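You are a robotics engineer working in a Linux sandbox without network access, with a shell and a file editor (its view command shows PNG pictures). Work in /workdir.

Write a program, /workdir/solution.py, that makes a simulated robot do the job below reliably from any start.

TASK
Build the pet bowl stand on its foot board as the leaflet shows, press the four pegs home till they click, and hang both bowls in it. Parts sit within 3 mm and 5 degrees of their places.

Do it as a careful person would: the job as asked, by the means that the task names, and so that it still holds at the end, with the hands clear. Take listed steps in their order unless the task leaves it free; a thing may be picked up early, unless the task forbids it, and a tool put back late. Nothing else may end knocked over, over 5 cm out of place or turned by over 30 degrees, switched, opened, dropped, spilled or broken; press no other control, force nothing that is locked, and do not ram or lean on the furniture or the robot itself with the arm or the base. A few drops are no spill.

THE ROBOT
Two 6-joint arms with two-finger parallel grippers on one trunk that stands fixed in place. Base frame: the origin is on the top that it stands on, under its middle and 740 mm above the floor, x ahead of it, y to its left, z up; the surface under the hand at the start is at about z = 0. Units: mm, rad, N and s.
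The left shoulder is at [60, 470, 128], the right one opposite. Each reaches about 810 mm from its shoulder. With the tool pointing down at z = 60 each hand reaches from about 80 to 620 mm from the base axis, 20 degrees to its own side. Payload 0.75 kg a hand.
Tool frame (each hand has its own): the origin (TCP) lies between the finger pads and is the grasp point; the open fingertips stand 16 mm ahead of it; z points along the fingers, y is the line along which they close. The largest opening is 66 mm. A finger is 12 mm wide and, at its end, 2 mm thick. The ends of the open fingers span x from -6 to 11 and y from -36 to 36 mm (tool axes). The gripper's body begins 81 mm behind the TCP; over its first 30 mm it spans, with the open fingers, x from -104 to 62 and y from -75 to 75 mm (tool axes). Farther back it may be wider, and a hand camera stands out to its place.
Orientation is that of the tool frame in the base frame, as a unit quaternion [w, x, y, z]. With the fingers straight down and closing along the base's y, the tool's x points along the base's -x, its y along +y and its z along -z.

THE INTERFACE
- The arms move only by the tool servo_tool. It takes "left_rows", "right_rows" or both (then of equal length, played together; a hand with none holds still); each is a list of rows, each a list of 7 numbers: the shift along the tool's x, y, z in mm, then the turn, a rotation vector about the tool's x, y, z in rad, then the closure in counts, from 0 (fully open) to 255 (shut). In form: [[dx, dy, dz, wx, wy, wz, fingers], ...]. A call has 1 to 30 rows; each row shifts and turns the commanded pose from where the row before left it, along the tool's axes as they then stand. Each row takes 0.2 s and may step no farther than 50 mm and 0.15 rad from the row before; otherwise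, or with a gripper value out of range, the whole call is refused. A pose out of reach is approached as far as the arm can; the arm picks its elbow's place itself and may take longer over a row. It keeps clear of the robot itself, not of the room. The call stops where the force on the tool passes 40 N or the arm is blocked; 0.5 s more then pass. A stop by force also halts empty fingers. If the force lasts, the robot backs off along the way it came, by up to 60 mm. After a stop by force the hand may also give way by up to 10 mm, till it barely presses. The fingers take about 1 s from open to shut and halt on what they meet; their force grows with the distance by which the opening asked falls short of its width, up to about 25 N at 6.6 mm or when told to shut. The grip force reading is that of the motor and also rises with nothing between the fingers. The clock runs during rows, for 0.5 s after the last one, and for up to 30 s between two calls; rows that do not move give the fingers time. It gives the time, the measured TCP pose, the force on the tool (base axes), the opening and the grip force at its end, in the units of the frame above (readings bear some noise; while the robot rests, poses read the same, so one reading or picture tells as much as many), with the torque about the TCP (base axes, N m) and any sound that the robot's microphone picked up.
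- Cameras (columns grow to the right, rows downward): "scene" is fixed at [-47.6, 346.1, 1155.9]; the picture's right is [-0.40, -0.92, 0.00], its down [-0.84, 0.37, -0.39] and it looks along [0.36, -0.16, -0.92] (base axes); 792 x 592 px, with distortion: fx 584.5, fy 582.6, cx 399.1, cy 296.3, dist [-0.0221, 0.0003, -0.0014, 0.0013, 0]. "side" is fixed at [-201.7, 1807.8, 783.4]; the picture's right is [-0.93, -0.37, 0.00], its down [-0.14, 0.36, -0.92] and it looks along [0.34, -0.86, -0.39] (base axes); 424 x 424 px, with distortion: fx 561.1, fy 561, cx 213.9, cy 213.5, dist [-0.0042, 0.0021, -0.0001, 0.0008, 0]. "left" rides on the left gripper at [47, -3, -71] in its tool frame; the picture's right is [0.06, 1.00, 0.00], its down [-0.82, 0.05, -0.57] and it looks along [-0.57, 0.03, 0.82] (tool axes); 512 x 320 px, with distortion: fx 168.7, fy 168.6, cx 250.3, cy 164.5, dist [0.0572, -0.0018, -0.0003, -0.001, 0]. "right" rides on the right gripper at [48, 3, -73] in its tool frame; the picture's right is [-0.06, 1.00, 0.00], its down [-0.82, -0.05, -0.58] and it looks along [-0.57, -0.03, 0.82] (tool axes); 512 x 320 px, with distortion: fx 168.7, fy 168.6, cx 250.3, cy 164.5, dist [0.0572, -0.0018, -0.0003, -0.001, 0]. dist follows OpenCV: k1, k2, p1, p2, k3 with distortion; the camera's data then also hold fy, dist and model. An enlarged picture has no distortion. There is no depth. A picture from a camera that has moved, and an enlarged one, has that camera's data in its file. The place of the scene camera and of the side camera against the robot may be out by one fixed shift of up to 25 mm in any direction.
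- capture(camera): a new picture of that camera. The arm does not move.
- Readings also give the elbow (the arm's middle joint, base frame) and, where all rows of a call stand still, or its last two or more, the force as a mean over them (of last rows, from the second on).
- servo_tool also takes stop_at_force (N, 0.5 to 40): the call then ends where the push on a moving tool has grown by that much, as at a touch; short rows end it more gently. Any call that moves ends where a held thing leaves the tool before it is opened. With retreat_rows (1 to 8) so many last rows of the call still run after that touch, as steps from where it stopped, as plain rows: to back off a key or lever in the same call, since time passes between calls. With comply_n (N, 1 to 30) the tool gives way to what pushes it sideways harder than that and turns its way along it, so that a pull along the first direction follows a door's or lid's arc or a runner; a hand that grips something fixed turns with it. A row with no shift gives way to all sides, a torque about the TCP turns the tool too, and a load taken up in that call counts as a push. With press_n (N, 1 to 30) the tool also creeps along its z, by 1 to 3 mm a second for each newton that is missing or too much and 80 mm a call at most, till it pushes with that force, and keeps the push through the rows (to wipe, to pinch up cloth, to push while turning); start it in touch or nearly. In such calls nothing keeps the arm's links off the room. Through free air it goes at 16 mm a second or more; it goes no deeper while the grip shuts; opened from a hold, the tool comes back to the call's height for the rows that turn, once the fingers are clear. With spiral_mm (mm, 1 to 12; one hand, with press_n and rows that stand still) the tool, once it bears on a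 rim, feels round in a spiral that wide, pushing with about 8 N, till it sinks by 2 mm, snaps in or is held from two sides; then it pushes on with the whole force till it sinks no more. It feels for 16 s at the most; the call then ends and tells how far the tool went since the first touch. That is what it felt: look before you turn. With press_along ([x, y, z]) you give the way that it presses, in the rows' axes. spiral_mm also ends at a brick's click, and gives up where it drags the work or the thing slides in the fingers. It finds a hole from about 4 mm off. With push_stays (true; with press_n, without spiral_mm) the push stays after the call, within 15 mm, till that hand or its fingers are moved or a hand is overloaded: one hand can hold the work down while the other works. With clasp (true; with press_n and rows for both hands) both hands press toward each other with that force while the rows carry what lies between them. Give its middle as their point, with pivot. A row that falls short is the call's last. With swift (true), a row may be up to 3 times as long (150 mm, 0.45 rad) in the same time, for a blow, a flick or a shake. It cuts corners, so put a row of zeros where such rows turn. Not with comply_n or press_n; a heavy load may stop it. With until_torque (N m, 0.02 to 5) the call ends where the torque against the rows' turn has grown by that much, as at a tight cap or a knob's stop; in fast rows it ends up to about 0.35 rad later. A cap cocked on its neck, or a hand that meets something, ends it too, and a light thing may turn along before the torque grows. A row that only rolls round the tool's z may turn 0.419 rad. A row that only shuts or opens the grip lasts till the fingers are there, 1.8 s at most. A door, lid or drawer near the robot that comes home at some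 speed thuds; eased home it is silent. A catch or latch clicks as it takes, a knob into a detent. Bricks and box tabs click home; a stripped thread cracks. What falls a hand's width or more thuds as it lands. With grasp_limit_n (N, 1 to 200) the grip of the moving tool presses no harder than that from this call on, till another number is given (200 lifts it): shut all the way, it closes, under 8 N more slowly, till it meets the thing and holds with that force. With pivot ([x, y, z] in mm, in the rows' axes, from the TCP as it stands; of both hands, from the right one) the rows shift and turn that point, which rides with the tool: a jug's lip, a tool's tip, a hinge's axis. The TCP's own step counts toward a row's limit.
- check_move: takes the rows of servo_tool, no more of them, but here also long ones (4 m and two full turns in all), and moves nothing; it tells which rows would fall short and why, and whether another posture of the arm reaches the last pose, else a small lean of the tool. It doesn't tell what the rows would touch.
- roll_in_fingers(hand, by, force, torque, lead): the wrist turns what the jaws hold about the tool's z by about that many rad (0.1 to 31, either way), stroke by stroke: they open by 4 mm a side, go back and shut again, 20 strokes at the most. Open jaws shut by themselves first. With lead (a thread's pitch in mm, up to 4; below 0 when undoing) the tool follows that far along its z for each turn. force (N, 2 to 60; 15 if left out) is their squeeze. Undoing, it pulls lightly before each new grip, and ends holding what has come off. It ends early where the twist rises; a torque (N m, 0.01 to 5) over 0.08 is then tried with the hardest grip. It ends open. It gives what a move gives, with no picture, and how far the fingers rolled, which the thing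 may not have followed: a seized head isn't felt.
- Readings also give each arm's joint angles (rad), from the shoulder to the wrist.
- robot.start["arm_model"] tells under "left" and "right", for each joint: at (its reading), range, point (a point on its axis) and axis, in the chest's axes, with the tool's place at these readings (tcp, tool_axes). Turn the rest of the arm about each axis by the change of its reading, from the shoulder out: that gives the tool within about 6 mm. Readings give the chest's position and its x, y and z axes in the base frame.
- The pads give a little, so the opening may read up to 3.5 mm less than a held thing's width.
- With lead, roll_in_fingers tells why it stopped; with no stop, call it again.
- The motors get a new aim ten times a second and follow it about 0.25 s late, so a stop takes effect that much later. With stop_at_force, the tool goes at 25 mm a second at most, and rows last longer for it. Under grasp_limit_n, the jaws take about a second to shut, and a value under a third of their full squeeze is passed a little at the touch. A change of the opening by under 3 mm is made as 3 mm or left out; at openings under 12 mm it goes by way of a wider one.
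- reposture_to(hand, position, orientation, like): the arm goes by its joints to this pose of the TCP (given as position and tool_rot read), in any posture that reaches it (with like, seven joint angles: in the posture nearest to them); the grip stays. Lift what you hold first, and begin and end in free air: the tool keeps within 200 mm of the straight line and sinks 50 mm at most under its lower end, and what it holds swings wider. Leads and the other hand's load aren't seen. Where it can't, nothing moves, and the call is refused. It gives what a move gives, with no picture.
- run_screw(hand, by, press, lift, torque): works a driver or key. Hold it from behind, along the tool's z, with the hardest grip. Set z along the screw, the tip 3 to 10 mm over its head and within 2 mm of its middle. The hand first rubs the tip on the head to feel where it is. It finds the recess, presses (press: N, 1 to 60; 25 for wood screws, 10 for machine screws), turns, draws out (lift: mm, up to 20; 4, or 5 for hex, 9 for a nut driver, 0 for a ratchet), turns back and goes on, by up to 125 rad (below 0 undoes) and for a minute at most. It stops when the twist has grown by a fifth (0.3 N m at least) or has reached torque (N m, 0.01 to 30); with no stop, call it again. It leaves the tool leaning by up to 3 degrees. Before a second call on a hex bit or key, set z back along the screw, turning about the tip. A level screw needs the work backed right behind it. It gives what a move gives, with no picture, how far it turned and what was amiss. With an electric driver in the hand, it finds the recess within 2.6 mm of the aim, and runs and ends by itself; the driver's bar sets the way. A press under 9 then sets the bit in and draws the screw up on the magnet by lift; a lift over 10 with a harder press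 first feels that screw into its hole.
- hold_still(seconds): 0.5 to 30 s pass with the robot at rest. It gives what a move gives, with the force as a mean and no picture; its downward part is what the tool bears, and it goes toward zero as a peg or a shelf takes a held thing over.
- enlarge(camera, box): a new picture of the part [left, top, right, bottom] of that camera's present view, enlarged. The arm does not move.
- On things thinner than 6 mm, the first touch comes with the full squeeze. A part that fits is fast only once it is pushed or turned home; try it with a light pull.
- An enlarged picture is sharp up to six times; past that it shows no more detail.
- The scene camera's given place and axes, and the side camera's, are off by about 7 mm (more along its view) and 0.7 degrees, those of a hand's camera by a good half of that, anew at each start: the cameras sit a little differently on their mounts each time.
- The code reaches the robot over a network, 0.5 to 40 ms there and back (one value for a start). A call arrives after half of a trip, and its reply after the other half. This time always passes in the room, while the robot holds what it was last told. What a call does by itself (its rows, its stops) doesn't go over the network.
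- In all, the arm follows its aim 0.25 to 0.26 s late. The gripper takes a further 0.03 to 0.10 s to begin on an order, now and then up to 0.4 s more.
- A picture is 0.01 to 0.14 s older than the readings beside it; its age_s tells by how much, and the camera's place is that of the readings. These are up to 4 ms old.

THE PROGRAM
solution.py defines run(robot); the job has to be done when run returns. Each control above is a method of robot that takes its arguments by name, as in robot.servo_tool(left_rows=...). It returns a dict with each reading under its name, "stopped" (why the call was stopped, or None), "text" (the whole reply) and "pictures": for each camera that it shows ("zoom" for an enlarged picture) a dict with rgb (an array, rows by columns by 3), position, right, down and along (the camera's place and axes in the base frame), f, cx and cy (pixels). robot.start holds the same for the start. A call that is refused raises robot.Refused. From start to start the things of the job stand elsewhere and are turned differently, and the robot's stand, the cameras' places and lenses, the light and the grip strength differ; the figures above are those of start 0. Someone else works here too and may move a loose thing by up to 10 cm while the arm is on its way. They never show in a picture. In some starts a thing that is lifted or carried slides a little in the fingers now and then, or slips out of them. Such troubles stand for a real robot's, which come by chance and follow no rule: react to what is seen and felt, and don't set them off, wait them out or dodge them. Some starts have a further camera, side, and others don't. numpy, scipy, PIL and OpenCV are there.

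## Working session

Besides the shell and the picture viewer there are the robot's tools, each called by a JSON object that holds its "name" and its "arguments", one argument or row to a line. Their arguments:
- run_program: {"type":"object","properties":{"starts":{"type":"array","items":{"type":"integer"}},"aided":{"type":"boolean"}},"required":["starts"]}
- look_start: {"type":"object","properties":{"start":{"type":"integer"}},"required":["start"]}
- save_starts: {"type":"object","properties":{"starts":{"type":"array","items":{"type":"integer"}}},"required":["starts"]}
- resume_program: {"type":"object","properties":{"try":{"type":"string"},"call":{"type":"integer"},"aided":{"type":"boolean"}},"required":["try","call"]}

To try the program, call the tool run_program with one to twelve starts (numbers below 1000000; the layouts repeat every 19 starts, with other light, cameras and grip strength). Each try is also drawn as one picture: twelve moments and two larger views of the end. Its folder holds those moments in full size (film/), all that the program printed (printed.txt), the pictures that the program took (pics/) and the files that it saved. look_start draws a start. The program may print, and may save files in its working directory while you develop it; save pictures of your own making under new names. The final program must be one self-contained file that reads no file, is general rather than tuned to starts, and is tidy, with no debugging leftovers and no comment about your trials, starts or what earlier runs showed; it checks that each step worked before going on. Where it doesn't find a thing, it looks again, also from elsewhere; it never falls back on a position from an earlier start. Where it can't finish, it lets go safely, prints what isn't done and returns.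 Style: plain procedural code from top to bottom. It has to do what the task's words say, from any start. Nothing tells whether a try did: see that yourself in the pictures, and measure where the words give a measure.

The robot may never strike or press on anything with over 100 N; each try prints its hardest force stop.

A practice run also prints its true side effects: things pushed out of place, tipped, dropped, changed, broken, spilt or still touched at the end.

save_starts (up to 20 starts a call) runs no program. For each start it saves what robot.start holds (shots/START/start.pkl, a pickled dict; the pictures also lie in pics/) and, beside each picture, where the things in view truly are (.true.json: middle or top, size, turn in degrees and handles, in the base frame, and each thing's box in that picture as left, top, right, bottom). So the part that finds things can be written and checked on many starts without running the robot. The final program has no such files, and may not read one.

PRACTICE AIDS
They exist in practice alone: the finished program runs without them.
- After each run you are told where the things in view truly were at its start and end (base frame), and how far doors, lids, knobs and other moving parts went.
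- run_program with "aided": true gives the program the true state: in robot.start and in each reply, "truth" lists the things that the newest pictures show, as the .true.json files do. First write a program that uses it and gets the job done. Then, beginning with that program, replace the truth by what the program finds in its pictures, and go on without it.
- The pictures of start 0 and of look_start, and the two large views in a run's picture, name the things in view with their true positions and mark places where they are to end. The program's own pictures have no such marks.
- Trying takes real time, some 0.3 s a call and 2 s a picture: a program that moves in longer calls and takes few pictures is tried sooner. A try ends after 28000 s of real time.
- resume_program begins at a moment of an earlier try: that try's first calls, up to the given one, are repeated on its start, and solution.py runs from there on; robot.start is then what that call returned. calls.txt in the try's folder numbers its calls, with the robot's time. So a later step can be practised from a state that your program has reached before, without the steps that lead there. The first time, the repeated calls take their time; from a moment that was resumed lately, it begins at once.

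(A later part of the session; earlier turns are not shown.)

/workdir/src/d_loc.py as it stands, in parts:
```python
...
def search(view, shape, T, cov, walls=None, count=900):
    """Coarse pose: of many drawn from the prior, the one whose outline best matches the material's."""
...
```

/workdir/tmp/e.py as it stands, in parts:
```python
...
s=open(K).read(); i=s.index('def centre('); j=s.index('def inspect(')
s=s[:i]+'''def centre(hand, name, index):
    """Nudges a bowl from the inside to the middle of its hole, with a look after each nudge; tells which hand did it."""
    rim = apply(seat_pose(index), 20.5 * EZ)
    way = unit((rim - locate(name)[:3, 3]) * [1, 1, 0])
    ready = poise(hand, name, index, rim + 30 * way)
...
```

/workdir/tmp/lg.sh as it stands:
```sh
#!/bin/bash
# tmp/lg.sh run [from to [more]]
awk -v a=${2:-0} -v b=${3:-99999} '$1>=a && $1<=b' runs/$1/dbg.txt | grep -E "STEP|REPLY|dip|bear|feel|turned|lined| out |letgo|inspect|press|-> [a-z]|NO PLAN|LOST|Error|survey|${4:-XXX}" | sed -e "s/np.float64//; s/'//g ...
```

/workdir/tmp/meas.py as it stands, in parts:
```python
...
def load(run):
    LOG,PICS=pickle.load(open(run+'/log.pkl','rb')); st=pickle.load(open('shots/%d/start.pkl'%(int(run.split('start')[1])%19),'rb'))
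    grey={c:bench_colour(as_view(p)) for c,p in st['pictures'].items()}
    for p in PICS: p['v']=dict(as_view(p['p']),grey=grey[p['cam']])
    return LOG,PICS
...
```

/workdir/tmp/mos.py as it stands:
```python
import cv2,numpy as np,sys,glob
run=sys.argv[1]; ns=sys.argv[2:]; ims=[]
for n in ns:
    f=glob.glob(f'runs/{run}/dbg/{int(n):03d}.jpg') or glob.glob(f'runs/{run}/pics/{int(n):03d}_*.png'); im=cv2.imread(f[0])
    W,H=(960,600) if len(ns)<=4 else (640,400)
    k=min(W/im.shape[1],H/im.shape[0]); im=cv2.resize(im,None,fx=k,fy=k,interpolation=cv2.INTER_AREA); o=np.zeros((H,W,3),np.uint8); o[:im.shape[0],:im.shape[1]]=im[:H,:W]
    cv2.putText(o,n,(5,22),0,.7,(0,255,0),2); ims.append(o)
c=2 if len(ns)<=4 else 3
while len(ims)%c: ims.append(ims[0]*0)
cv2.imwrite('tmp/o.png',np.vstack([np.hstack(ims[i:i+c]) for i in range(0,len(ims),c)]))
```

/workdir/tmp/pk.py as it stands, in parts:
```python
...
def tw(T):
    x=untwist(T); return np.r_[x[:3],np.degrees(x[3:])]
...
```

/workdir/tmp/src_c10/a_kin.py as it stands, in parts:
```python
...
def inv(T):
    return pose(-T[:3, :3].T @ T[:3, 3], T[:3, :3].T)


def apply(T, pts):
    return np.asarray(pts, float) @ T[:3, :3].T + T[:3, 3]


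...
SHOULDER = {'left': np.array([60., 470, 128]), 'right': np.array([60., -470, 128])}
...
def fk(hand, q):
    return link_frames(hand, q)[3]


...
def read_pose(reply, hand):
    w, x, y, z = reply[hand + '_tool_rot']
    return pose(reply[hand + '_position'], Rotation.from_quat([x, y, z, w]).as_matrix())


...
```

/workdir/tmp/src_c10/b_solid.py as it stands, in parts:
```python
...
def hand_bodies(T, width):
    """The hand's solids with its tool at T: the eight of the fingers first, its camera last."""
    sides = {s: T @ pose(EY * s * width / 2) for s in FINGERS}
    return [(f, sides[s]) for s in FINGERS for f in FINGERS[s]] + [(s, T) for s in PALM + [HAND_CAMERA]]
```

View /workdir/tmp/o.png

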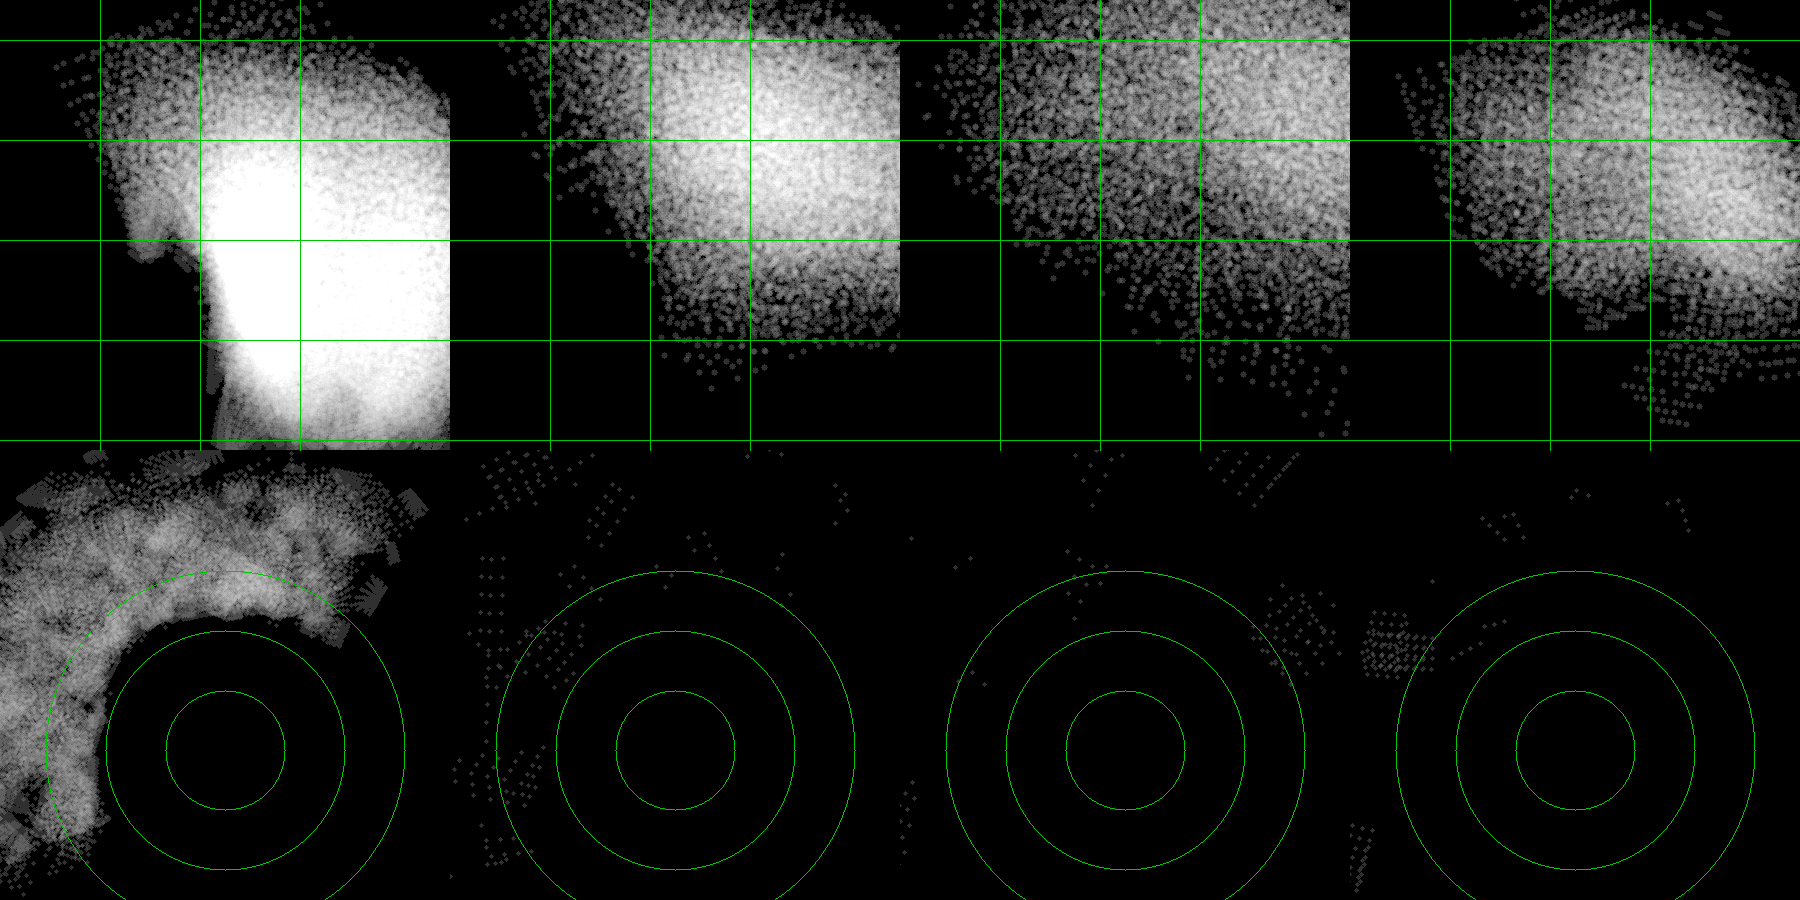

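```bash
cd /workdir; cat > tmp/t.py <<'E'
exec(open('tmp/pk.py').read())
R=np.load('tmp/probe.npy'); R=R[R[:,0]==0]; hand='right'; S=SHOULDER[hand]*[1,1,0]
Ts=[fk(hand,q) for q in R[:,8:14]]
from scipy.optimize import least_squares
def skin(T,sl): return np.vstack([apply(U,s['skin']) for s,U in hand_bodies(T,66)[sl]])-S
def bd(P,p):
    a,b,h=p; d=np.c_[np.abs(P[:,0])-a,np.abs(P[:,1])-b,P[:,2]-h]
    return (np.linalg.norm(d.clip(0),axis=1)+d.max(1).clip(None,0)).min()
F=[skin(T,slice(0,8)) for T in Ts]; O=[skin(T,slice(8,12)) for T in Ts]
p=(102,102,80)
f=np.array([bd(P,p) for P in F]); o=np.array([bd(P,p) for P in O])
print(np.percentile(f,[0,3,10,25,50,75,90,97,100])); print(np.percentile(np.minimum(f,o),[0,3,10,25,50,75,90,97,100]))
m=np.minimum(f,o)
for i in np.argsort(R[:,7])[:60]: print(Ts[i][:3,3]-S,'f %.0f o %.0f'%(f[i],o[i]),'z',Ts[i][:3,2],'y',Ts[i][:3,1])
E
python3 tmp/t.py
```

```text
[-19.62 -14.01  -8.94  -2.34   5.49   9.1   12.85  27.63  49.42]
[-19.62 -15.16  -9.44  -2.92   4.05   8.42  10.45  13.63  29.5 ]
[ 11.94 135.47  16.09] f -0 o 9 z [ 0.43 -0.36 -0.83] y [-0.86 -0.45 -0.25]
[126.   160.44  16.38] f -3 o -3 z [ 0.14  0.31 -0.94] y [0.96 0.19 0.2 ]
[196.92  28.69  16.4 ] f 19 o 6 z [ 0.15 -0.11 -0.98] y [-0.94 -0.31 -0.11]
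[ 62.81 196.19  16.42] f 19 o 5 z [ 0.76  0.09 -0.64] y [-0.18 -0.92 -0.35]
[169.28  15.6   16.44] f 13 o -6 z [ 0.09  0.39 -0.92] y [0.28 0.87 0.4 ]
[ 31.9  165.96  16.82] f 24 o -6 z [ 0.08  0.1  -0.99] y [-1.    0.05 -0.07]
[ 10.32 234.77  17.66] f 45 o 11 z [-0.26  0.39 -0.88] y [ 0.63 -0.62 -0.46]
[-15.13 139.18  17.81] f 2 o 27 z [-0.04 -0.16 -0.99] y [ 0.94  0.32 -0.09]
[137.86 107.79  18.02] f -6 o 20 z [ 0.13 -0.33 -0.93] y [-0.23 -0.93  0.3 ]
[157.44 -55.7   18.3 ] f 5 o 9 z [-0.07 -0.03 -1.  ] y [-0.43  0.9   0.  ]
[ 99.7  126.42  18.58] f -10 o 28 z [-0.44 -0.09 -0.9 ] y [ 0.81  0.39 -0.43]
[163.81 -45.47  19.2 ] f 4 o 20 z [-0.09  0.47 -0.88] y [ 0.75 -0.55 -0.37]
[ -7.17 170.85  19.84] f 7 o 1 z [ 0.61 -0.07 -0.79] y [0.24 0.97 0.1 ]
[ 83.08 233.67  19.92] f 49 o 5 z [-0.02  0.79 -0.62] y [-1.    0.03  0.07]
[147.91 112.78  20.01] f -0 o 3 z [-0.2   0.51 -0.83] y [0.52 0.78 0.35]
[-42.15 147.08  20.01] f 7 o 32 z [ 0.55 -0.52 -0.66] y [-0.28 -0.85  0.44]
[ 63.16 147.01  20.2 ] f -17 o -1 z [-0.45  0.25 -0.86] y [-0.46  0.76  0.46]
[172.5  158.12  20.3 ] f -7 o -15 z [ 0.65  0.14 -0.75] y [0.09 0.96 0.25]
[-21.84 194.78  20.3 ] f 10 o -1 z [-0.23  0.21 -0.95] y [-0.4   0.87  0.29]
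[173.92  94.63  21.02] f 3 o -1 z [ 0.31  0.06 -0.95] y [-0.34 -0.93 -0.17]
[108.28  58.35  21.23] f -10 o 20 z [-0.41  0.33 -0.85] y [ 0.24 -0.86 -0.45]
[ 26.66 159.79  22.14] f -4 o 11 z [-0.28  0.01 -0.96] y [ 0.58  0.8  -0.16]
[146.2  -69.79  22.9 ] f 2 o 45 z [-0.38  0.01 -0.92] y [-0.92 -0.13  0.38]
[190.16  79.21  23.03] f 22 o -5 z [ 0.39 -0.01 -0.92] y [-0.23  0.97 -0.11]
[ 20.97 131.34  23.28] f -3 o 5 z [ 0.54 -0.23 -0.81] y [-0.84 -0.26 -0.48]
[180.52 -35.61  23.65] f 4 o 1 z [ 0.22  0.58 -0.79] y [ 0.7  -0.66 -0.29]
[136.6  -30.66  23.7 ] f 7 o 10 z [-0.35 -0.43 -0.83] y [-0.42 -0.72  0.55]
[  7.07 161.85  24.29] f 9 o 39 z [-0.03 -0.23 -0.97] y [-0.13  0.97 -0.22]
[160.39 130.86  24.4 ] f 21 o -15 z [ 0.37  0.19 -0.91] y [-0.46  0.89 -0.  ]
[161.93   4.72  24.42] f 9 o 21 z [-0.25 -0.48 -0.84] y [-0.84 -0.33  0.43]
[ 28.97 140.03  24.58] f -1 o 45 z [ 0.11 -0.48 -0.87] y [-0.32 -0.85  0.42]
[149.03 -97.33  24.69] f 7 o -2 z [-0.11 -0.4  -0.91] y [ 0.51  0.76 -0.4 ]
[183.56  89.    25.15] f -4 o 2 z [ 0.28 -0.14 -0.95] y [0.85 0.49 0.18]
[145.6  -56.01  25.26] f 9 o 56 z [-0.54 -0.05 -0.84] y [ 0.75 -0.49 -0.45]
[200.82 -71.    25.26] f 8 o 2 z [ 0.49  0.37 -0.79] y [ 0.54 -0.84 -0.06]
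[-33.32 158.54  26.28] f 13 o 36 z [-0.01 -0.3  -0.95] y [-0.67  0.71 -0.22]
[215.     0.12  26.32] f 19 o 3 z [ 0.4  -0.12 -0.91] y [0.88 0.34 0.34]
[ 32.54 154.61  26.78] f -1 o 21 z [ 0.03 -0.13 -0.99] y [-0.6   0.79 -0.12]
[-39.36 160.24  26.88] f 13 o 7 z [ 0.32 -0.1  -0.94] y [-0.82  0.48 -0.32]
[152.56 162.65  27.5 ] f -3 o -9 z [ 0.15  0.4  -0.9 ] y [-0.78 -0.51 -0.36]
[ 40.98 153.63  27.67] f -10 o 10 z [-0.47 -0.06 -0.88] y [-0.37  0.92  0.13]
[  7.08 190.87  27.76] f -6 o -19 z [-0.49  0.45 -0.74] y [-0.38  0.65  0.65]
[-26.19 132.44  27.84] f 3 o 33 z [-0.22 -0.26 -0.94] y [ 0.89  0.34 -0.3 ]
[162.02 -66.13  27.97] f 8 o 23 z [-0.12 -0.02 -0.99] y [-0.62  0.78  0.06]
[166.9   -5.74  28.83] f 11 o 19 z [-0.19  0.44 -0.88] y [-0.95 -0.3   0.05]
[152.19  55.51  28.89] f 9 o -3 z [ 0.12  0.39 -0.91] y [0.02 0.92 0.39]
[ 67.53 143.95  28.92] f -6 o 40 z [ 0.08 -0.26 -0.96] y [-0.15 -0.96  0.25]
[169.81  -8.09  29.16] f 5 o 1 z [ 0.14 -0.17 -0.98] y [ 0.47  0.88 -0.08]
[ 75.67 163.32  30.05] f -4 o 11 z [-0.06  0.11 -0.99] y [-0.73 -0.68 -0.03]
[120.75 128.05  30.06] f -8 o 8 z [ 0.1   0.23 -0.97] y [ 0.99 -0.09  0.08]
[ 76.33 132.6   30.48] f -14 o 34 z [-0.36 -0.23 -0.91] y [ 0.36  0.86 -0.36]
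[118.49 128.79  31.46] f -16 o 17 z [-0.37  0.3  -0.88] y [-0.69 -0.72  0.04]
[163.07 -36.04  31.9 ] f 6 o 28 z [-0.08 -0.18 -0.98] y [ 0.65 -0.75  0.09]
[ 81.54 152.58  32.76] f -13 o 11 z [-0.07  0.23 -0.97] y [-0.45  0.86  0.23]
[157.96  88.38  32.86] f -15 o 14 z [ 0.22 -0.24 -0.95] y [-0.96  0.11 -0.25]
[177.51 110.32  33.31] f -3 o -3 z [ 0.45 -0.2  -0.87] y [-0.81 -0.52 -0.29]
[163.35 -68.17  33.4 ] f 8 o 36 z [-0.17 -0.32 -0.93] y [ 0.98  0.05 -0.2 ]
[155.32  28.99  33.43] f 6 o 20 z [-0.22 -0.56 -0.8 ] y [ 0.77  0.4  -0.49]
[179.97   3.27  35.28] f -3 o -8 z [ 0.23  0.53 -0.82] y [0.65 0.54 0.53]
[ 89.11 129.26  35.5 ] f -2 o 49 z [-0.08 -0.33 -0.94] y [ 0.85  0.47 -0.24]
```

```bash
cd /workdir; cat > tmp/t.py <<'E'
exec(open('tmp/pk.py').read())
R=np.load('tmp/probe.npy'); R=R[R[:,0]==0]; hand='right'; S=SHOULDER[hand]*[1,1,0]
Ts=[fk(hand,q) for q in R[:,8:14]]
from scipy.optimize import least_squares
def skin(T,w=66): return np.vstack([apply(U,s['skin']) for s,U in hand_bodies(T,w)[:11]])-S
def bd(P,p):
    a,b,d,h,r,t=p; x,y,z=np.abs(P.T)
    return min(np.max([x-a,y-b,(x+y)/2**.5-d,z-h],0).min(), np.max([np.hypot(x,y)-r,z-t],0).min())
F=[skin(T) for T in Ts]
f=lambda p:np.array([bd(P,p) for P in F])
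s=least_squares(f,[110,110,130,88,50,170],loss='soft_l1',f_scale=2); print(s.x,np.percentile(f(s.x),[0,3,10,25,50,75,90,97,100]))
r=f(s.x); print(np.c_[R[:,14:17]-S,R[:,1:7],r][np.argsort(-r)[:10]].round())
for run,ns in(('032_start194',(276,278,290,292,304,306)),('032_start195',(169,171,183,185))):
    c=pickle.load(open(f'runs/{run}/calls.pkl','rb'))
    for n in ns:
        rp=c[n-1][2]
        if 'right_position' in rp:
            T=read_pose(rp,hand); print(n,T[:3,3]-S,rp['right_gripper_width'],[round(bd(skin(T,w),s.x),1) for w in(58,66)],[v[:60] for a,v in rp.items() if 'reach' in a])
E
python3 tmp/t.py
```

```text
[108.88 107.34 114.61  86.41  35.18 154.05] [-12.2   -8.19  -5.56  -1.96   0.05   1.84   3.9    9.08  23.16]
[[190.  79.  23.  45.  47.  85.  32.  26.  68.  23.]
 [149. -97.  25.  35.  44.  86.  46.  21.  64.  22.]
 [160. 131.  24.  41.  43.  70.  17.  20.  61.  19.]
 [ 32. 166.  17.  38.  47.  77.  43.  15.  52.  18.]
 [ 90. 165.  44.  48.  42. -17.  27.  81.  20.  12.]
 [ -0. 107. 111.  -6.  28.  32.  49.  43.  19.  12.]
 [ 90.  54.  99. -10.  22.  60.  39.  30.  27.  10.]
 [128. 127.  48.  22.  18.  72.  36.  16.  42.  10.]
 [  7. 208.  86.  46.  43. -20.  20.  90.   8.  10.]
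 [  4. 118.  97.  -8.   5.  48.   9.  -8.   2.   8.]]
276 [145.   45.3  78.1] 58.0 [np.float64(-1.7), np.float64(-5.4)] ["row 1 (row 1: the arm would meet the robot's body; short by "]
278 [143.   46.   81.6] 58.0 [np.float64(-2.4), np.float64(-5.9)] ["row 7 (row 7: the arm would meet the robot's body; short by "]
292 [147.1  96.4 168.7] 58.0 [np.float64(64.4), np.float64(64.5)] []
306 [142.6  98.8 171.5] 58.2 [np.float64(67.2), np.float64(67.6)] []
169 [156.2  24.7  66.9] 57.8 [np.float64(0.5), np.float64(-2.7)] ["row 3 (row 3: the arm would meet the robot's body; short by "]
171 [152.6  24.2  67.9] 57.8 [np.float64(-1.3), np.float64(-3.8)] ["row 3 (row 3: the arm would meet the robot's body; short by "]
183 [148.7  30.6  88.8] 58.4 [np.float64(2.0), np.float64(-0.1)] []
185 [143.7  29.3  93.7] 58.4 [np.float64(0.7), np.float64(-1.5)] ["row 6 (row 6: the arm would meet the robot's body; short by "]
```

```bash
cd /workdir; for r in 200 201; do n=$(grep "STEP pick .* top" runs/032_start$r/dbg.txt | head -1 | awk '{print $1}'); m=$(grep "STEP pick .* peg" runs/032_start$r/dbg.txt | head -1 | awk '{print $1}'); echo == $r $n $m; tmp/lg.sh 032_start$r $n $m | grep -v "survey\|slid"; done
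```

```text
== 200 764 951
764 763 inspect True [[1.4 -1.3 0.2] [1.2 0.0 0.6]] [-4.2 -0.3 0.6] sd [0.4 0.4 0.4 1. 0.4 0.2]
764 763 STEP pick left top 55.5 [(left, 0)] 0.0 cpu 0
775 778 STEP place left 10 53.7 [(left, 14)] 0.0 cpu 0
797 799 lined 0.0 tilt 0 [[0.0 -0.9 5.0] [-0.9 -0.9 5.4] [-0.0 1.0 3.0] [-0.9 1.0 3.3]] [0.2 0.4 0.4]
798 801 dip 2.7 [[1.0 -0.6 0.8] [-0.1 -0.7 2.0] [1.0 1.7 0.6] [-0.1 1.7 1.8]] [0.5 0. 0.5] F [-3.3, 2.5, 0.0]
808 806 lined 0.0 tilt 0 [[-0.6 0.1 4.5] [-0.5 0.1 5.0] [-0.6 -0.2 3.1] [-0.5 -0.2 3.7]] [ 0.2 0.3 -0.1]
809 808 dip 2.8 [[-0.8 1.9 0.7] [-0.7 1.9 1.9] [-0.8 1.5 0.6] [-0.7 1.5 1.7]] [ 0.5 0. -0.1] F [-1.9, 3.7, -0.3]
820 814 lined 0.0 tilt 0 [[-0.1 0.1 4.1] [-0.6 0.1 3.9] [-0.1 1.0 1.6] [-0.6 1.0 1.4]] [-0.1 0.5 0.2]
821 816 dip 1.1 [[0.2 0.6 3.9] [-0.1 0.6 3.6] [0.2 1.3 1.4] [-0.1 1.3 1.1]] [-0.1 0.5 0.1] F [-2.9, 5.4, -2.7]
821 816 letgo [[0.2 0.6 3.9] [-0.1 0.6 3.6] [0.2 1.3 1.4] [-0.1 1.3 1.1]] [-0.1 0.5 0.1] F [-2.9, 5.4, -2.7]
827 820 inspect True [[3.5 0.8 1.4] [3.1 0.8 0.9] [3.5 1.8 0.8] [3.1 1.8 0.4]] [-0.2 0.1 0.2] sd [0.2 0.2 0.3 0.1 0.1 0.1]
827 820 make_sure left top 10 -> beside its seat cpu 0.7
827 820 place . -> beside its seat cpu 4.2
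836 834 STEP pick left top 55.5 [(left, 0)] 0.5 cpu 0
850 856 STEP place left 10 53.7 [(left, 14)] 0.5 cpu 0
864 865 lined 0.0 tilt 1 [[-0.4 0.5 4.0] [0.3 0.5 4.1] [-0.4 -1.0 3.0] [0.3 -1.0 3.1]] [ 0. 0.2 -0.3]
865 867 dip 2.7 [[-0.6 -0.2 3.2] [0.0 -0.2 3.3] [-0.6 -1.5 2.1] [0.0 -1.5 2.3]] [ 0.1 0.2 -0.3] F [-3.3, 5.7, -1.9]
874 872 lined 0.0 tilt 1 [[-0.7 0.3 3.7] [-0.1 0.3 3.6] [-0.7 -0.8 2.0] [-0.2 -0.8 2.0]] [-0. 0.3 -0.2]
875 873 dip 1.7 [[1.0 1.6 1.0] [1.5 1.6 1.4] [1.0 0.4 0.9] [1.5 0.4 1.3]] [ 0.2 0. -0.2] F [-2.3, 1.9, -0.6]
889 883 lined 0.0 tilt 1 [[0.1 -0.6 5.7] [0.7 -0.6 5.6] [0.1 -1.9 3.8] [0.7 -1.9 3.7]] [-0. 0.4 -0.2]
890 884 dip 3.4 [[-0.4 -1.0 6.5] [0.2 -1.0 6.3] [-0.4 -2.3 4.2] [0.2 -2.3 3.9]] [-0.1 0.5 -0.3] F [-5.4, 9.5, -5.2]
890 884 letgo [[-0.4 -1.0 6.5] [0.2 -1.0 6.3] [-0.4 -2.3 4.2] [0.2 -2.3 3.9]] [-0.1 0.5 -0.3] F [-5.4, 9.5, -5.2]
896 888 inspect True [[-2.9 -0.8 0.1] [-1.8 -0.8 -0.5] [-2.9 -3.1 -0.1] [-1.8 -3.1 -0.7]] [-0.3 0. -0.5] sd [0.2 0.2 0.3 0.1 0.1 0.1]
896 888 make_sure left top 10 -> beside its seat cpu 0.7
896 888 place . -> beside its seat cpu 4.3
905 902 STEP pick left top 55.5 [(left, 0)] 1.0 cpu 0
917 922 STEP place left 10 53.7 [(left, 14)] 1.0 cpu 0
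937 938 lined 0.0 tilt 1 [[-0.2 0.0 4.6] [0.4 0.0 4.5] [-0.2 -1.3 2.5] [0.4 -1.3 2.5]] [-0. 0.4 -0.3]
938 940 dip 2.2 [[-1.7 0.5 4.9] [-0.8 0.5 4.6] [-1.8 -1.6 1.4] [-0.8 -1.6 1.2]] [-0.1 0.7 -0.4] F [1.7, -1.2, 1.9]
944 941 lined 0.0 tilt 1 [[0.3 0.3 4.7] [0.5 0.3 5.2] [0.3 -0.2 3.7] [0.5 -0.2 4.1]] [ 0.2 0.2 -0.1]
945 943 dip 3.4 [[0.1 -0.4 4.8] [0.1 -0.4 5.2] [0.1 -0.2 3.5] [0.0 -0.2 3.9]] [0.2 0.3 0. ] F [-1.6, 1.7, -1.0]
945 943 letgo [[0.1 -0.4 4.8] [0.1 -0.4 5.2] [0.1 -0.2 3.5] [0.0 -0.2 3.9]] [0.2 0.3 0. ] F [-1.6, 1.7, -1.0]
951 947 inspect True [[-0.3 -0.7 0.7] [-0.4 -0.7 0.5] [-0.3 -0.5 0.4] [-0.4 -0.5 0.2]] [-0.1 0.1 0.1] sd [0.2 0.2 0.2 0.1 0.1 0.1]
951 947 STEP pick right peg 2 46 [(right, 5), (right, 3)] 2.1 cpu 2
== 201 701 920
701 692 inspect True [[0.2 2.3 -0.1] [-0.8 1.7 0.2]] [ 5.8 -0.1 -0.3] sd [0.2 0.4 0.3 1. 0.4 0.2]
701 692 STEP pick left top 55.5 [(left, 0)] 0.0 cpu 0
711 708 STEP place left 10 53.4 [(left, 14)] 0.0 cpu 0
724 720 lined 0.0 tilt 1 [[-0.3 0.1 3.5] [-0.1 0.1 3.5] [-0.3 -0.3 3.1] [-0.1 -0.3 3.1]] [ 0. 0.1 -0.1]
725 722 dip 2.8 [[-0.7 -0.9 2.0] [-1.5 -0.9 2.0] [-0.7 0.7 0.5] [-1.5 0.7 0.5]] [-0. 0.3 0.3] F [0.2, 1.1, -0.5]
734 726 lined 0.0 tilt 0 [[-0.1 0.8 6.0] [0.4 0.8 6.4] [-0.1 -0.3 3.7] [0.4 -0.3 4.2]] [ 0.2 0.4 -0.2]
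735 728 dip 3.4 [[-0.5 1.4 3.4] [0.3 1.4 3.2] [-0.5 -0.2 0.9] [0.2 -0.2 0.7]] [-0.1 0.5 -0.3] F [-2.6, 6.8, -3.8]
745 733 lined 0.0 tilt 0 [[-0.2 -0.0 5.1] [-0.7 -0.0 6.0] [-0.3 1.0 2.6] [-0.7 1.0 3.5]] [0.4 0.5 0.2]
746 735 dip 2.3 [[-0.5 -0.5 1.0] [-1.3 -0.5 1.9] [-0.5 1.1 0.6] [-1.3 1.1 1.5]] [0.4 0.1 0.3] F [-1.6, 2.8, -1.5]
746 735 letgo [[-0.5 -0.5 1.0] [-1.3 -0.5 1.9] [-0.5 1.1 0.6] [-1.3 1.1 1.5]] [0.4 0.1 0.3] F [-1.6, 2.8, -1.5]
752 739 inspect True [[-0.3 -3.7 0.6] [-2.4 -3.7 0.6] [-0.3 0.8 0.5] [-2.4 0.8 0.6]] [0. 0. 0.9] sd [0.2 0.4 0.3 0.2 0.1 0.1]
752 739 make_sure left top 10 -> beside its seat cpu 0.7
752 739 place . -> beside its seat cpu 4.1
762 754 STEP pick right top 55.5 [(right, 1)] 0.1 cpu 0
778 780 STEP place right 10 53.7 [(right, 14)] 0.1 cpu 0
798 795 lined 0.0 tilt 11 [[-0.2 -0.1 5.9] [-0.4 -0.1 5.5] [-0.2 0.3 3.1] [-0.4 0.3 2.7]] [-0.2 0.5 0.1]
799 797 dip 2.4 [[-0.8 -0.7 4.9] [-1.1 -0.7 4.7] [-0.8 -0.0 1.0] [-1.1 -0.0 0.8]] [-0.1 0.8 0.1] F [0.0, -1.1, -0.3]
799 797 letgo [[-0.8 -0.7 4.9] [-1.1 -0.7 4.7] [-0.8 -0.0 1.0] [-1.1 -0.0 0.8]] [-0.1 0.8 0.1] F [0.0, -1.1, -0.3]
805 801 inspect True [[-2.3 1.4 0.5] [-1.9 1.4 0.3] [-2.3 0.4 0.1] [-1.9 0.4 -0.1]] [-0.1 0.1 -0.2] sd [0.2 0.3 0.3 0.2 0.1 0.1]
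805 801 make_sure right top 10 -> beside its seat cpu 0.6
805 801 place . -> beside its seat cpu 2.6
814 815 STEP pick left top 55.5 [(left, 0)] 0.5 cpu 0
825 835 STEP place left 10 53.4 [(left, 14)] 0.5 cpu 0
839 846 lined 0.0 tilt 0 [[-0.3 -0.3 3.7] [-0.6 -0.3 3.9] [-0.3 0.3 4.4] [-0.6 0.3 4.5]] [ 0.1 -0.1 0.1]
840 847 dip 3.4 [[-0.1 0.4 0.7] [-0.5 0.4 0.6] [-0.1 1.3 2.9] [-0.5 1.3 2.8]] [-0.1 -0.4 0.2] F [-3.1, 9.5, -4.6]
851 854 lined 0.0 tilt 1 [[-0.3 0.5 3.4] [0.1 0.5 4.8] [-0.3 -0.3 3.4] [0.1 -0.3 4.8]] [ 0.6 -0. -0.2]
852 855 dip 3.1 [[-0.1 1.4 1.3] [0.5 1.4 2.3] [-0.1 0.2 1.5] [0.5 0.1 2.5]] [ 0.5 -0. -0.3] F [-3.2, 9.4, -4.8]
868 866 lined 0.0 tilt 0 [[0.2 -0.5 3.1] [-0.1 -0.5 4.0] [0.2 0.1 3.1] [-0.1 0.1 4.0]] [0.4 0. 0.1]
869 868 dip 2.8 [[0.6 -1.9 0.3] [0.5 -1.9 0.7] [0.6 -1.6 0.9] [0.5 -1.6 1.3]] [ 0.1 -0.1 0.1] F [-2.0, 6.2, -1.8]
869 868 letgo [[0.6 -1.9 0.3] [0.5 -1.9 0.7] [0.6 -1.6 0.9] [0.5 -1.6 1.3]] [ 0.1 -0.1 0.1] F [-2.0, 6.2, -1.8]
875 872 inspect True [[1.5 -2.9 0.5] [1.0 -2.9 0.8] [1.5 -1.7 0.1] [0.9 -1.7 0.4]] [0.1 0.1 0.2] sd [0.2 0.4 0.3 0.2 0.1 0.1]
875 872 make_sure left top 10 -> beside its seat cpu 0.6
875 872 place . -> beside its seat cpu 4.4
884 887 STEP pick right top 55.5 [(right, 1)] 0.6 cpu 0
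899 910 STEP place right 10 53.7 [(right, 14)] 0.6 cpu 0
913 920 lined 0.0 tilt 12 [[0.1 0.3 5.4] [0.2 0.3 4.6] [0.1 0.2 3.5] [0.2 0.2 2.8]] [-0.3 0.4 -0. ]
914 921 dip 2.5 [[0.4 0.7 -0.2] [0.6 0.7 0.2] [0.4 0.3 -0.3] [0.6 0.3 0.1]] [ 0.2 0. -0.1] F [-1.7, -5.4, -0.5]
914 921 letgo [[0.4 0.7 -0.2] [0.6 0.7 0.2] [0.4 0.3 -0.3] [0.6 0.3 0.1]] [ 0.2 0. -0.1] F [-1.7, -5.4, -0.5]
920 925 inspect True [[0.8 0.9 -0.1] [0.6 0.9 -0.2] [0.8 1.2 -0.6] [0.6 1.2 -0.7]] [-0. 0.1 0.1] sd [0.2 0.3 0.3 0.2 0.1 0.1]
920 925 STEP pick left peg 1 46 [(left, 1)] 0.4 cpu 0
```

```bash
cd /workdir; cat > tmp/t.py <<'E'
exec(open('tmp/pk.py').read())
import re
for run in sorted(glob.glob('runs/032_*')+glob.glob('runs/03[01]_*')+glob.glob('runs/02[89]_*')):
    L=open(run+'/dbg.txt').read().split('\n'); c=pickle.load(open(run+'/calls.pkl','rb')); base=int(L[0].split()[0]) if 'CHECK' in L[0] else 0
    hand=None
    for i,l in enumerate(L):
        m=re.search(r'STEP place (\w+) (\d+)',l)
        if m: hand=m[1] if m[2]=='10' else None
        if hand and 'letgo' in l:
            n=int(l.split()[0])-base; P=[read_pose(c[k-1][2],hand) if hand+'_position' in c[k-1][2] else None for k in range(n-1,n+4)]
            ins=next(x for x in L[i:] if 'inspect' in x)
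            f=lambda s:np.array([float(v) for v in re.findall(r'-?\d+\.\d*',re.search(r'\[\[.*?\]\]',s)[0])]).reshape(4,3)
            a,b=f(l),f(ins); T=P[1]
            if T is None: continue
            print(run[5:],n,hand,'h',a[:,2],'shift',(b-a).mean(0)[:2],'yaw mm %.1f'%(((b-a)[2:,1].mean()-(b-a)[:2,1].mean())/2),'| tool off',tw(inv(T)@P[2]),'open',tw(inv(P[2])@P[3]))
E
python3 tmp/t.py
```

```text
032_start191 822 left h [4.1 5.2 0.7 1.9] shift [-0.2 -0.2] yaw mm -0.5 | tool off [-0.13 -0.12  0.17  0.    0.    0.  ] open [ 0.16  0.02 -0.27  0.    0.    0.  ]
032_start196 653 left h [0.1 0.6 1.7 2.2] shift [-0.5   0.25] yaw mm 0.2 | tool off [-0.1   0.09  0.1   0.    0.    0.  ] open [-0.  -0.1 -0.2  0.   0.   0. ]
032_start198 689 left h [4.1 3.4 2.1 1.4] shift [-0.5   0.35] yaw mm -0.0 | tool off [ 0.22 -0.18 -0.02 -0.01  0.12 -0.11] open [0. 0. 0. 0. 0. 0.]
032_start200 821 left h [3.9 3.6 1.4 1.1] shift [3.25 0.35] yaw mm 0.1 | tool off [ 0.56 -0.36 -0.01  0.12  0.11 -0.12] open [-0.1   0.01 -0.2  -0.01 -0.11 -0.  ]
032_start200 890 left h [6.5 6.3 4.2 3.9] shift [-2.25 -0.3 ] yaw mm -0.5 | tool off [-0.22 -0.17 -0.3  -0.01 -0.11 -0.  ] open [-0.1   0.01 -0.2   0.11 -0.01  0.  ]
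032_start200 945 left h [4.8 5.2 3.5 3.9] shift [-0.43 -0.3 ] yaw mm -0.0 | tool off [-0.36 -0.47  0.4   0.24  0.1  -0.11] open [-0.36  0.34 -0.1  -0.01 -0.23  0.11]Traceback (most recent call last):
  File "/workdir/tmp/t.py", line 13, in <module>
    a,b=f(l),f(ins); T=P[1]
        ~^^^
  File "/workdir/tmp/t.py", line 12, in <lambda>
    f=lambda s:np.array([float(v) for v in re.findall(r'-?\d+\.\d*',re.search(r'\[\[.*?\]\]',s)[0])]).reshape(4,3)
                                                                    ~~~~~~~~~~~~~~~~~~~~~~~~~~~^^^
TypeError: 'NoneType' object is not subscriptable
```

```bash
cd /workdir; cat runs/032_start191/printed.txt; for r in runs/032_*; do echo $r; grep -E "REPLY" $r/dbg.txt | grep -v "it sank\|snap\|click" | cut -c1-170 | head -8; done; grep -E "STEP|-> [a-z]" runs/032_start191/dbg.txt | grep -v "\-> leg\|-> peg\|-> left\|-> right" | head -40 | cut -c1-140
```

```text
leg 2 pick missed
leg 4 pick slipped out
leg 2 pick slipped out
The stand is built and both bowls hang in it.
seated 16 cpu 123 wall 2090
runs/032_start191
 65    86 REPLY servo_tool ['stopped in row 1 (right hand): the force on the tool passed its limit at 48 N (the readings are from after the stop); the commanded pose is n
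201   225 REPLY servo_tool ['stopped in row 6 (right hand): the held thing left the tool; the commanded pose is now the measured one']
269   306 REPLY servo_tool ['the left tool went since the first touch: [3.5, -4.3, -3.1]']
322   367 REPLY servo_tool ['stopped in row 6 (right hand): the held thing left the tool; the commanded pose is now the measured one']
386   445 REPLY servo_tool ['the left tool went since the first touch: [1.5, 1.4, -2.3]']
1037  1049 REPLY servo_tool ['stopped in row 4 (right hand): the force on the tool passed its limit at 40 N (the readings are from after the stop); the commanded pose is 
1055  1067 REPLY servo_tool ['stopped in row 5 (right hand): the force on the tool passed its limit at 40 N (the readings are from after the stop); the commanded pose is 
1072  1087 REPLY servo_tool ['stopped in row 5 (right hand): the force on the tool passed its limit at 40 N (the readings are from after the stop); the commanded pose is 
runs/032_start193
103   123 REPLY servo_tool ['the left tool went since the first touch: [-4.8, 2.8, -0.4]']
343   416 REPLY servo_tool ['heard: thud, thud']
runs/032_start194
238   274 REPLY servo_tool ['the left tool went since the first touch: [-1.6, 3.9, -3.3]']
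runs/032_start195
runs/032_start196
100   125 REPLY servo_tool ['the left tool went since the first touch: [-11.4, -5.5, -4.7]']
runs/032_start198
119   155 REPLY servo_tool ['the left tool went since the first touch: [-3.4, 2.0, -1.2]']
runs/032_start200
225   252 REPLY servo_tool ['the left tool went since the first touch: [3.3, -4.0, -2.4]']
319   354 REPLY servo_tool ['the left tool went since the first touch: [-0.3, 3.1, -1.4]']
runs/032_start201
297   337 REPLY servo_tool ['the left tool went since the first touch: [9.1, -0.1, -2.5]']
 11    15 enter . board . . -> board 
 11    15 enter . holder . . -> holder 
 11    15 enter . cross rail . . -> cross rail 
 11    15 enter . end rail . . -> end rail 1 
 11    15 enter . end rail . . -> end rail 2 
 11    15 enter . top . . -> top 
 13    15 enter . long rail . . -> long rail 1 
 14    15 enter . long rail . . -> long rail 2 
 17    15 enter . bowl . . -> bowl 1 
 17    15 enter . bowl . . -> bowl 2 
 52    70 STEP pick right leg 2 58 [('right', 58), ('left', 34)] 1.0 cpu 1
 66    88 pick . -> missed cpu 0.5
 66    88 STEP pick right leg 3 58 [('right', 58), ('left', 34)] 1.0 cpu 1
 80   102 STEP pass right [('right', 68), ('left', 34)] 1.0 cpu 0
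 98   126 STEP place left 3 57.0 [('left', 68)] 0.0 cpu 0
129   147 STEP pick right leg 1 58 [('right', 58), ('left', 34)] 1.0 cpu 0
140   166 STEP pass right [('right', 68), ('left', 34)] 1.0 cpu 0
155   187 STEP place left 4 57.0 [('left', 68)] 0.0 cpu 0
187   208 STEP pick right leg 4 58 [('right', 63), ('left', 3)] 2.2 cpu 1
201   228 slide right . 0.3 -> stopped in row 6 (right hand): the held thing left the tool; the commanded pose is now the measured one 
201   228 pick . -> slipped out 
212   238 STEP pick right leg 4 58 [('right', 58), ('left', 3)] 2.0 cpu 1
227   261 STEP pass right [('right', 68), ('left', 3)] 2.1 cpu 1
242   284 STEP place left 2 57.2 [('left', 68)] 1.0 cpu 0
312   351 STEP pick right leg 2 58 [('right', 14), ('left', 17), ('right', 0)] 2.7 cpu 1
322   369 slide right . 0.3 -> stopped in row 6 (right hand): the held thing left the tool; the commanded pose is now the measured one 
322   369 pick . -> slipped out 
332   380 STEP pick right leg 2 58 [('right', 60), ('left', 38)] 2.7 cpu 1
342   398 STEP pass right [('right', 68), ('left', 38)] 2.5 cpu 1
359   420 STEP place left 1 57.0 [('left', 68)] 1.5 cpu 0
400   469 STEP pick left long rail 2 42 [('left', 1)] 0.4 cpu 1
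410   486 STEP place left 6 41.2 [('left', 152)] 0.3 cpu 0
471   524 STEP pick right long rail 1 42 [('right', 44), ('right', 0)] 1.0 cpu 1
482   544 STEP put down right 40.8 [('right', 152), ('right', 0)] 0.9 cpu 0
490   557 STEP pick right long rail 1 42 [('right', 0)] 0.0 cpu 0
499   570 STEP place right 5 40.8 [('right', 152)] 0.0 cpu 0
554   610 STEP pick left end rail 2 42 [('left', 0)] -0.0 cpu 0
565   626 STEP place left 8 40.8 [('left', 60)] 0.0 cpu 0
610   660 STEP pick left end rail 1 42 [('left', 4), ('right', 1)] 1.9 cpu 1
621   678 STEP put down left 40.8 [('left', 60), ('right', 1)] 1.7 cpu 1
```

```bash
cd /workdir; awk '$1>=52 && $1<=66' runs/032_start191/dbg.txt | cut -c1-170; tmp/lg.sh 032_start191 1020 1090 | cut -c1-130; python3 tmp/mos.py 032_start191 55 57 59 
```

```text
 52    70 travel right . -> None 
 52    70 calibrate right -> True cpu 1.2
 52    70 CHECKPOINT plan
 52    70 STEP pick right leg 2 58 [('right', 58), ('left', 34)] 1.0 cpu 1
 53    74 travel right . -> None 
 54    74    obs right leg 2 True 0.99 [-0.3  0.7  1.   0.   0.5  0.1] prior [1.2 1.4 1.3 0.3 0.3 0.3]
 54    74    obs right leg 1 True 0.93 [-0.4  0.  -0.7  0.   0.   0.5] prior [0.5 0.3 0.3 0.3 0.3 0.3]
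 54    74 settle_twin . leg 2 -> False 
 55    76 slide right . 0.4 -> None 
 56    76    obs right leg 2 False 0.07 [ 0.  -0.1 -0.  -0.   0.  -0. ] prior [0.4 0.4 0.4 0.2 0.2 0.2]
 56    76    obs right leg 2 True 0.98 [ -0.9  33.2 -73.7   4.6   0.7  -0. ] prior [ 2. 12. 12.  8.  2.  2.]
 56    76    obs right leg 1 True 0.82 [ 0.1  0.1 -0.1 -0.2 -0.1  0.5] prior [0.4 0.4 0.4 0.2 0.2 0.2]
 57    79 slide right . 0.1 -> None 
 58    79    obs right leg 2 False 0.05 [ 0.   0.9  0.   0.1 -0.   0.2] prior [0.7 0.8 0.7 0.4 0.4 0.9]
 58    79    obs right leg 2 False 0.23 [ 9.7 15.7 -5.2  3.9 -3.4  2.7] prior [3.1 3.1 3.1 3.  3.  3.1]
 63    84   settle False 5 [ -6.   -5.9 -13.8  -0.7   1.9  -0.6] -> [ -6.1  -5.9 -13.2  -1.5   2.3  -0.1]
 63    84 close_in right leg 2 . 58 -> None cpu 0.5
 64    86 grip right 0 -> 10.7 
 64    86 take right leg 2 . -> False 
 65    86 REPLY servo_tool ['stopped in row 1 (right hand): the force on the tool passed its limit at 48 N (the readings are from after the stop); the commanded pose is n
 65    86 grip right 58 -> 48.9 
 66    88 slide right . 0.3 -> None 
 66    88 pick . -> missed cpu 0.5
 66    88 CHECKPOINT plan
 66    88 STEP pick right leg 3 58 [('right', 58), ('left', 34)] 1.0 cpu 1
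1027 1034 inspect True [[1.3 -1.4 4.7]] [ 0.5 -2.1 -0. ] sd [0.6 0.6 0.8 1.4 2.1 2. ]
1035 1047 dip 4.0 [[1.2 -2.2 3.4]] [ 0.8 -1.3 0.1] F [0.0, -2.6, 6.4]
1036 1049 bear 10 None short [-3. -1.4 -5.6] tilt 0 F [3.7, 3.9, 34.1]
1037 1049 REPLY servo_tool [stopped in row 4 (right hand): the force on the tool passed its limit at 40 N (the readings are from a
1037 1050 bear 17 stopped in row 4 (right hand): the force on the tool passed its limit at 40 N (the readings are from after the s
1039 1054 pressed right
1045 1057 inspect True [[0.2 -1.6 1.9]] [0.9 0.6 0.2] sd [0.7 0.6 1.1 1.4 2.4 2. ]
1053 1066 dip 4.0 [[0.7 -1.6 1.9]] [ 1. -0.2 0.3] F [0.8, -3.2, 11.6]
1054 1067 bear 10 None short [-0.9 -1.4 -5.5] tilt 0 F [3.1, 3.5, 32.4]
1055 1067 REPLY servo_tool [stopped in row 5 (right hand): the force on the tool passed its limit at 40 N (the readings are from a
1055 1069 bear 17 stopped in row 5 (right hand): the force on the tool passed its limit at 40 N (the readings are from after the s
1057 1073 pressed right
1063 1077 inspect True [[0.5 -0.9 1.8]] [ 0.4 -0.8 0.1] sd [0.7 0.7 1. 1.4 2.2 2. ]
1070 1085 dip 4.0 [[0.5 -0.9 1.9]] [ 0.4 -0.7 0.1] F [-1.5, -1.2, 10.9]
1071 1087 bear 10 None short [-0.1 -2.7 -5.4] tilt 0 F [1.8, 4.9, 34.0]
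1072 1087 REPLY servo_tool [stopped in row 5 (right hand): the force on the tool passed its limit at 40 N (the readings are from a
1072 1088 bear 17 stopped in row 5 (right hand): the force on the tool passed its limit at 40 N (the readings are from after the s
1074 1092 pressed right
1080 1096 inspect True [[0.0 -0.2 0.2]] [ 0.3 1. -0.1] sd [0.7 0.5 1.1 1.2 2.8 2. ]
1080 1096 STEP pick left peg 3 36 [(left, 7), (left, 4)] 3.0 cpu 2Traceback (most recent call last):
  File "/workdir/tmp/mos.py", line 4, in <module>
    f=glob.glob(f'runs/{run}/dbg/{int(n):03d}.jpg') or glob.glob(f'runs/{run}/pics/{int(n):03d}_*.png'); im=cv2.imread(f[0])
                                                                                                                       ~^^^
IndexError: list index out of range
```

```bash
cd /workdir; for r in runs/032_*; do echo $r; grep -E "REPLY.*(snap|click)|bear |STEP place \w+ 1[1-4]" $r/dbg.txt | awk '$1>700' | cut -c1-120 | sed 's/  */ /g'; done | head -120
```

```text
runs/032_start191
839 879 STEP place left 13 44.6 [('left', 13)] 0.3 cpu 0
900 924 REPLY servo_tool ['heard: snap']
900 925 bear 10 None short [-0.3 0.7 -0.1] tilt 0 F [3.7, -5.9, 22.0]
932 973 STEP place right 12 44.6 [('right', 13)] 1.3 cpu 0
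1036 1049 bear 10 None short [-3. -1.4 -5.6] tilt 0 F [3.7, 3.9, 34.1]
1037 1050 bear 17 stopped in row 4 (right hand): the force on the tool passed its limit at 40 N (the readings are fro
1054 1067 bear 10 None short [-0.9 -1.4 -5.5] tilt 0 F [3.1, 3.5, 32.4]
1055 1069 bear 17 stopped in row 5 (right hand): the force on the tool passed its limit at 40 N (the readings are fro
1071 1087 bear 10 None short [-0.1 -2.7 -5.4] tilt 0 F [1.8, 4.9, 34.0]
1072 1088 bear 17 stopped in row 5 (right hand): the force on the tool passed its limit at 40 N (the readings are fro
1113 1144 STEP place left 14 44.6 [('left', 13)] 1.4 cpu 0
1161 1185 bear 10 None short [ 0.2 0.1 -1.5] tilt 0 F [-0.9, -2.2, 17.4]
1162 1185 REPLY servo_tool ['heard: snap']
1162 1186 bear 17 None short [0.4 0.5 0.3] tilt 0 F [-0.2, -3.9, 25.1]
1194 1237 STEP place right 11 44.6 [('right', 13)] 1.1 cpu 0
1241 1279 REPLY servo_tool ['heard: snap']
1241 1281 bear 10 None short [-0.7 -1.7 -0. ] tilt 0 F [4.2, 7.7, 19.9]
runs/032_start193
runs/032_start194
runs/032_start195
runs/032_start196
724 720 REPLY servo_tool ['heard: snap']
724 722 bear 10 None short [ 0.4 -0.7 0.1] tilt 8 F [5.0, 7.9, 18.7]
753 763 STEP place right 12 44.8 [('right', 13)] 1.3 cpu 0
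810 813 REPLY servo_tool ['heard: snap']
810 814 bear 10 None short [-0.2 -1.5 0.3] tilt 0 F [2.4, 6.8, 16.7]
823 836 STEP place left 14 44.8 [('left', 13)] 1.3 cpu 0
865 870 REPLY servo_tool ['heard: snap']
865 872 bear 10 None short [-0.2 0.5 -0.2] tilt 0 F [1.8, -3.5, 25.4]
919 957 STEP place left 13 44.8 [('left', 13)] 1.3 cpu 0
981 1008 REPLY servo_tool ['heard: snap']
981 1009 bear 10 None short [-0.2 1.2 -0.6] tilt 0 F [4.9, -4.4, 22.9]
runs/032_start198
709 744 STEP place left 11 44.5 [('left', 13)] 0.9 cpu 0
759 787 REPLY servo_tool ['heard: snap']
759 789 bear 10 None short [ 0.5 -0.1 -0.9] tilt 8 F [-0.1, -1.4, 15.8]
774 812 STEP place right 12 44.5 [('right', 13)] 1.2 cpu 0
860 877 REPLY servo_tool ['heard: snap']
860 879 bear 10 None short [-0.1 0.1 -0.9] tilt 0 F [2.9, -3.5, 20.6]
893 934 STEP place left 14 44.5 [('left', 13)] 1.3 cpu 0
939 970 REPLY servo_tool ['heard: snap']
939 972 bear 10 None short [ 0.3 0.5 -0.1] tilt 0 F [1.0, -1.6, 25.2]
969 1017 STEP place left 13 44.5 [('left', 13)] 1.4 cpu 0
1017 1056 REPLY servo_tool ['heard: snap']
1017 1058 bear 10 None short [ 1. 1.3 -0.1] tilt 0 F [0.7, -0.2, 25.0]
runs/032_start200
981 988 STEP place right 11 44.4 [('right', 13)] 0.8 cpu 0
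1037 1037 REPLY servo_tool ['heard: snap']
1037 1038 bear 10 None short [ 0.5 0.7 -0.1] tilt 8 F [4.6, 5.1, 18.9]
1067 1084 STEP place left 14 44.4 [('left', 13)] 1.3 cpu 0
1120 1125 REPLY servo_tool ['heard: snap']
1120 1127 bear 10 None short [-0.7 -0.6 -0.3] tilt 0 F [1.9, -1.9, 24.9]
1153 1178 STEP place left 13 44.4 [('left', 13)] 1.4 cpu 0
1216 1230 REPLY servo_tool ['heard: snap']
1216 1232 bear 10 None short [ 0.3 0.4 -0.7] tilt 0 F [3.7, -2.2, 22.5]
1246 1278 STEP place left 12 44.4 [('left', 13)] 1.3 cpu 0
1313 1332 REPLY servo_tool ['heard: snap']
1313 1334 bear 10 None short [-0. 1.4 0.8] tilt 0 F [0.5, 3.2, 21.0]
runs/032_start201
931 942 STEP place left 14 44.6 [('left', 13)] -0.1 cpu 0
980 979 REPLY servo_tool ['heard: snap']
980 981 bear 10 None short [0.7 0.4 0.7] tilt 0 F [1.2, -9.7, 20.1]
993 1000 STEP place left 11 44.6 [('left', 13)] 0.9 cpu 0
1049 1049 bear 10 None short [ 0.2 0.1 -1.9] tilt 8 F [5.1, -5.2, 16.7]
1050 1049 REPLY servo_tool ['heard: snap']
1050 1050 bear 17 None short [ 0.3 0.2 -0.1] tilt 8 F [5.7, -8.2, 24.2]
1082 1100 STEP place right 12 44.6 [('right', 13)] 0.5 cpu 0
1122 1133 bear 10 None short [-0.2 2.2 -3.9] tilt 16 F [3.5, 4.3, 19.2]
1123 1133 REPLY servo_tool ['heard: snap']
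1123 1134 bear 17 None short [-0.1 2.7 -0.7] tilt 16 F [9.2, 11.2, 27.7]
1166 1200 STEP place right 13 44.6 [('right', 13)] 1.3 cpu 0
1217 1246 REPLY servo_tool ['heard: snap']
1217 1248 bear 10 None short [ 0.5 0.1 -0. ] tilt 0 F [1.1, -5.2, 19.9]
```

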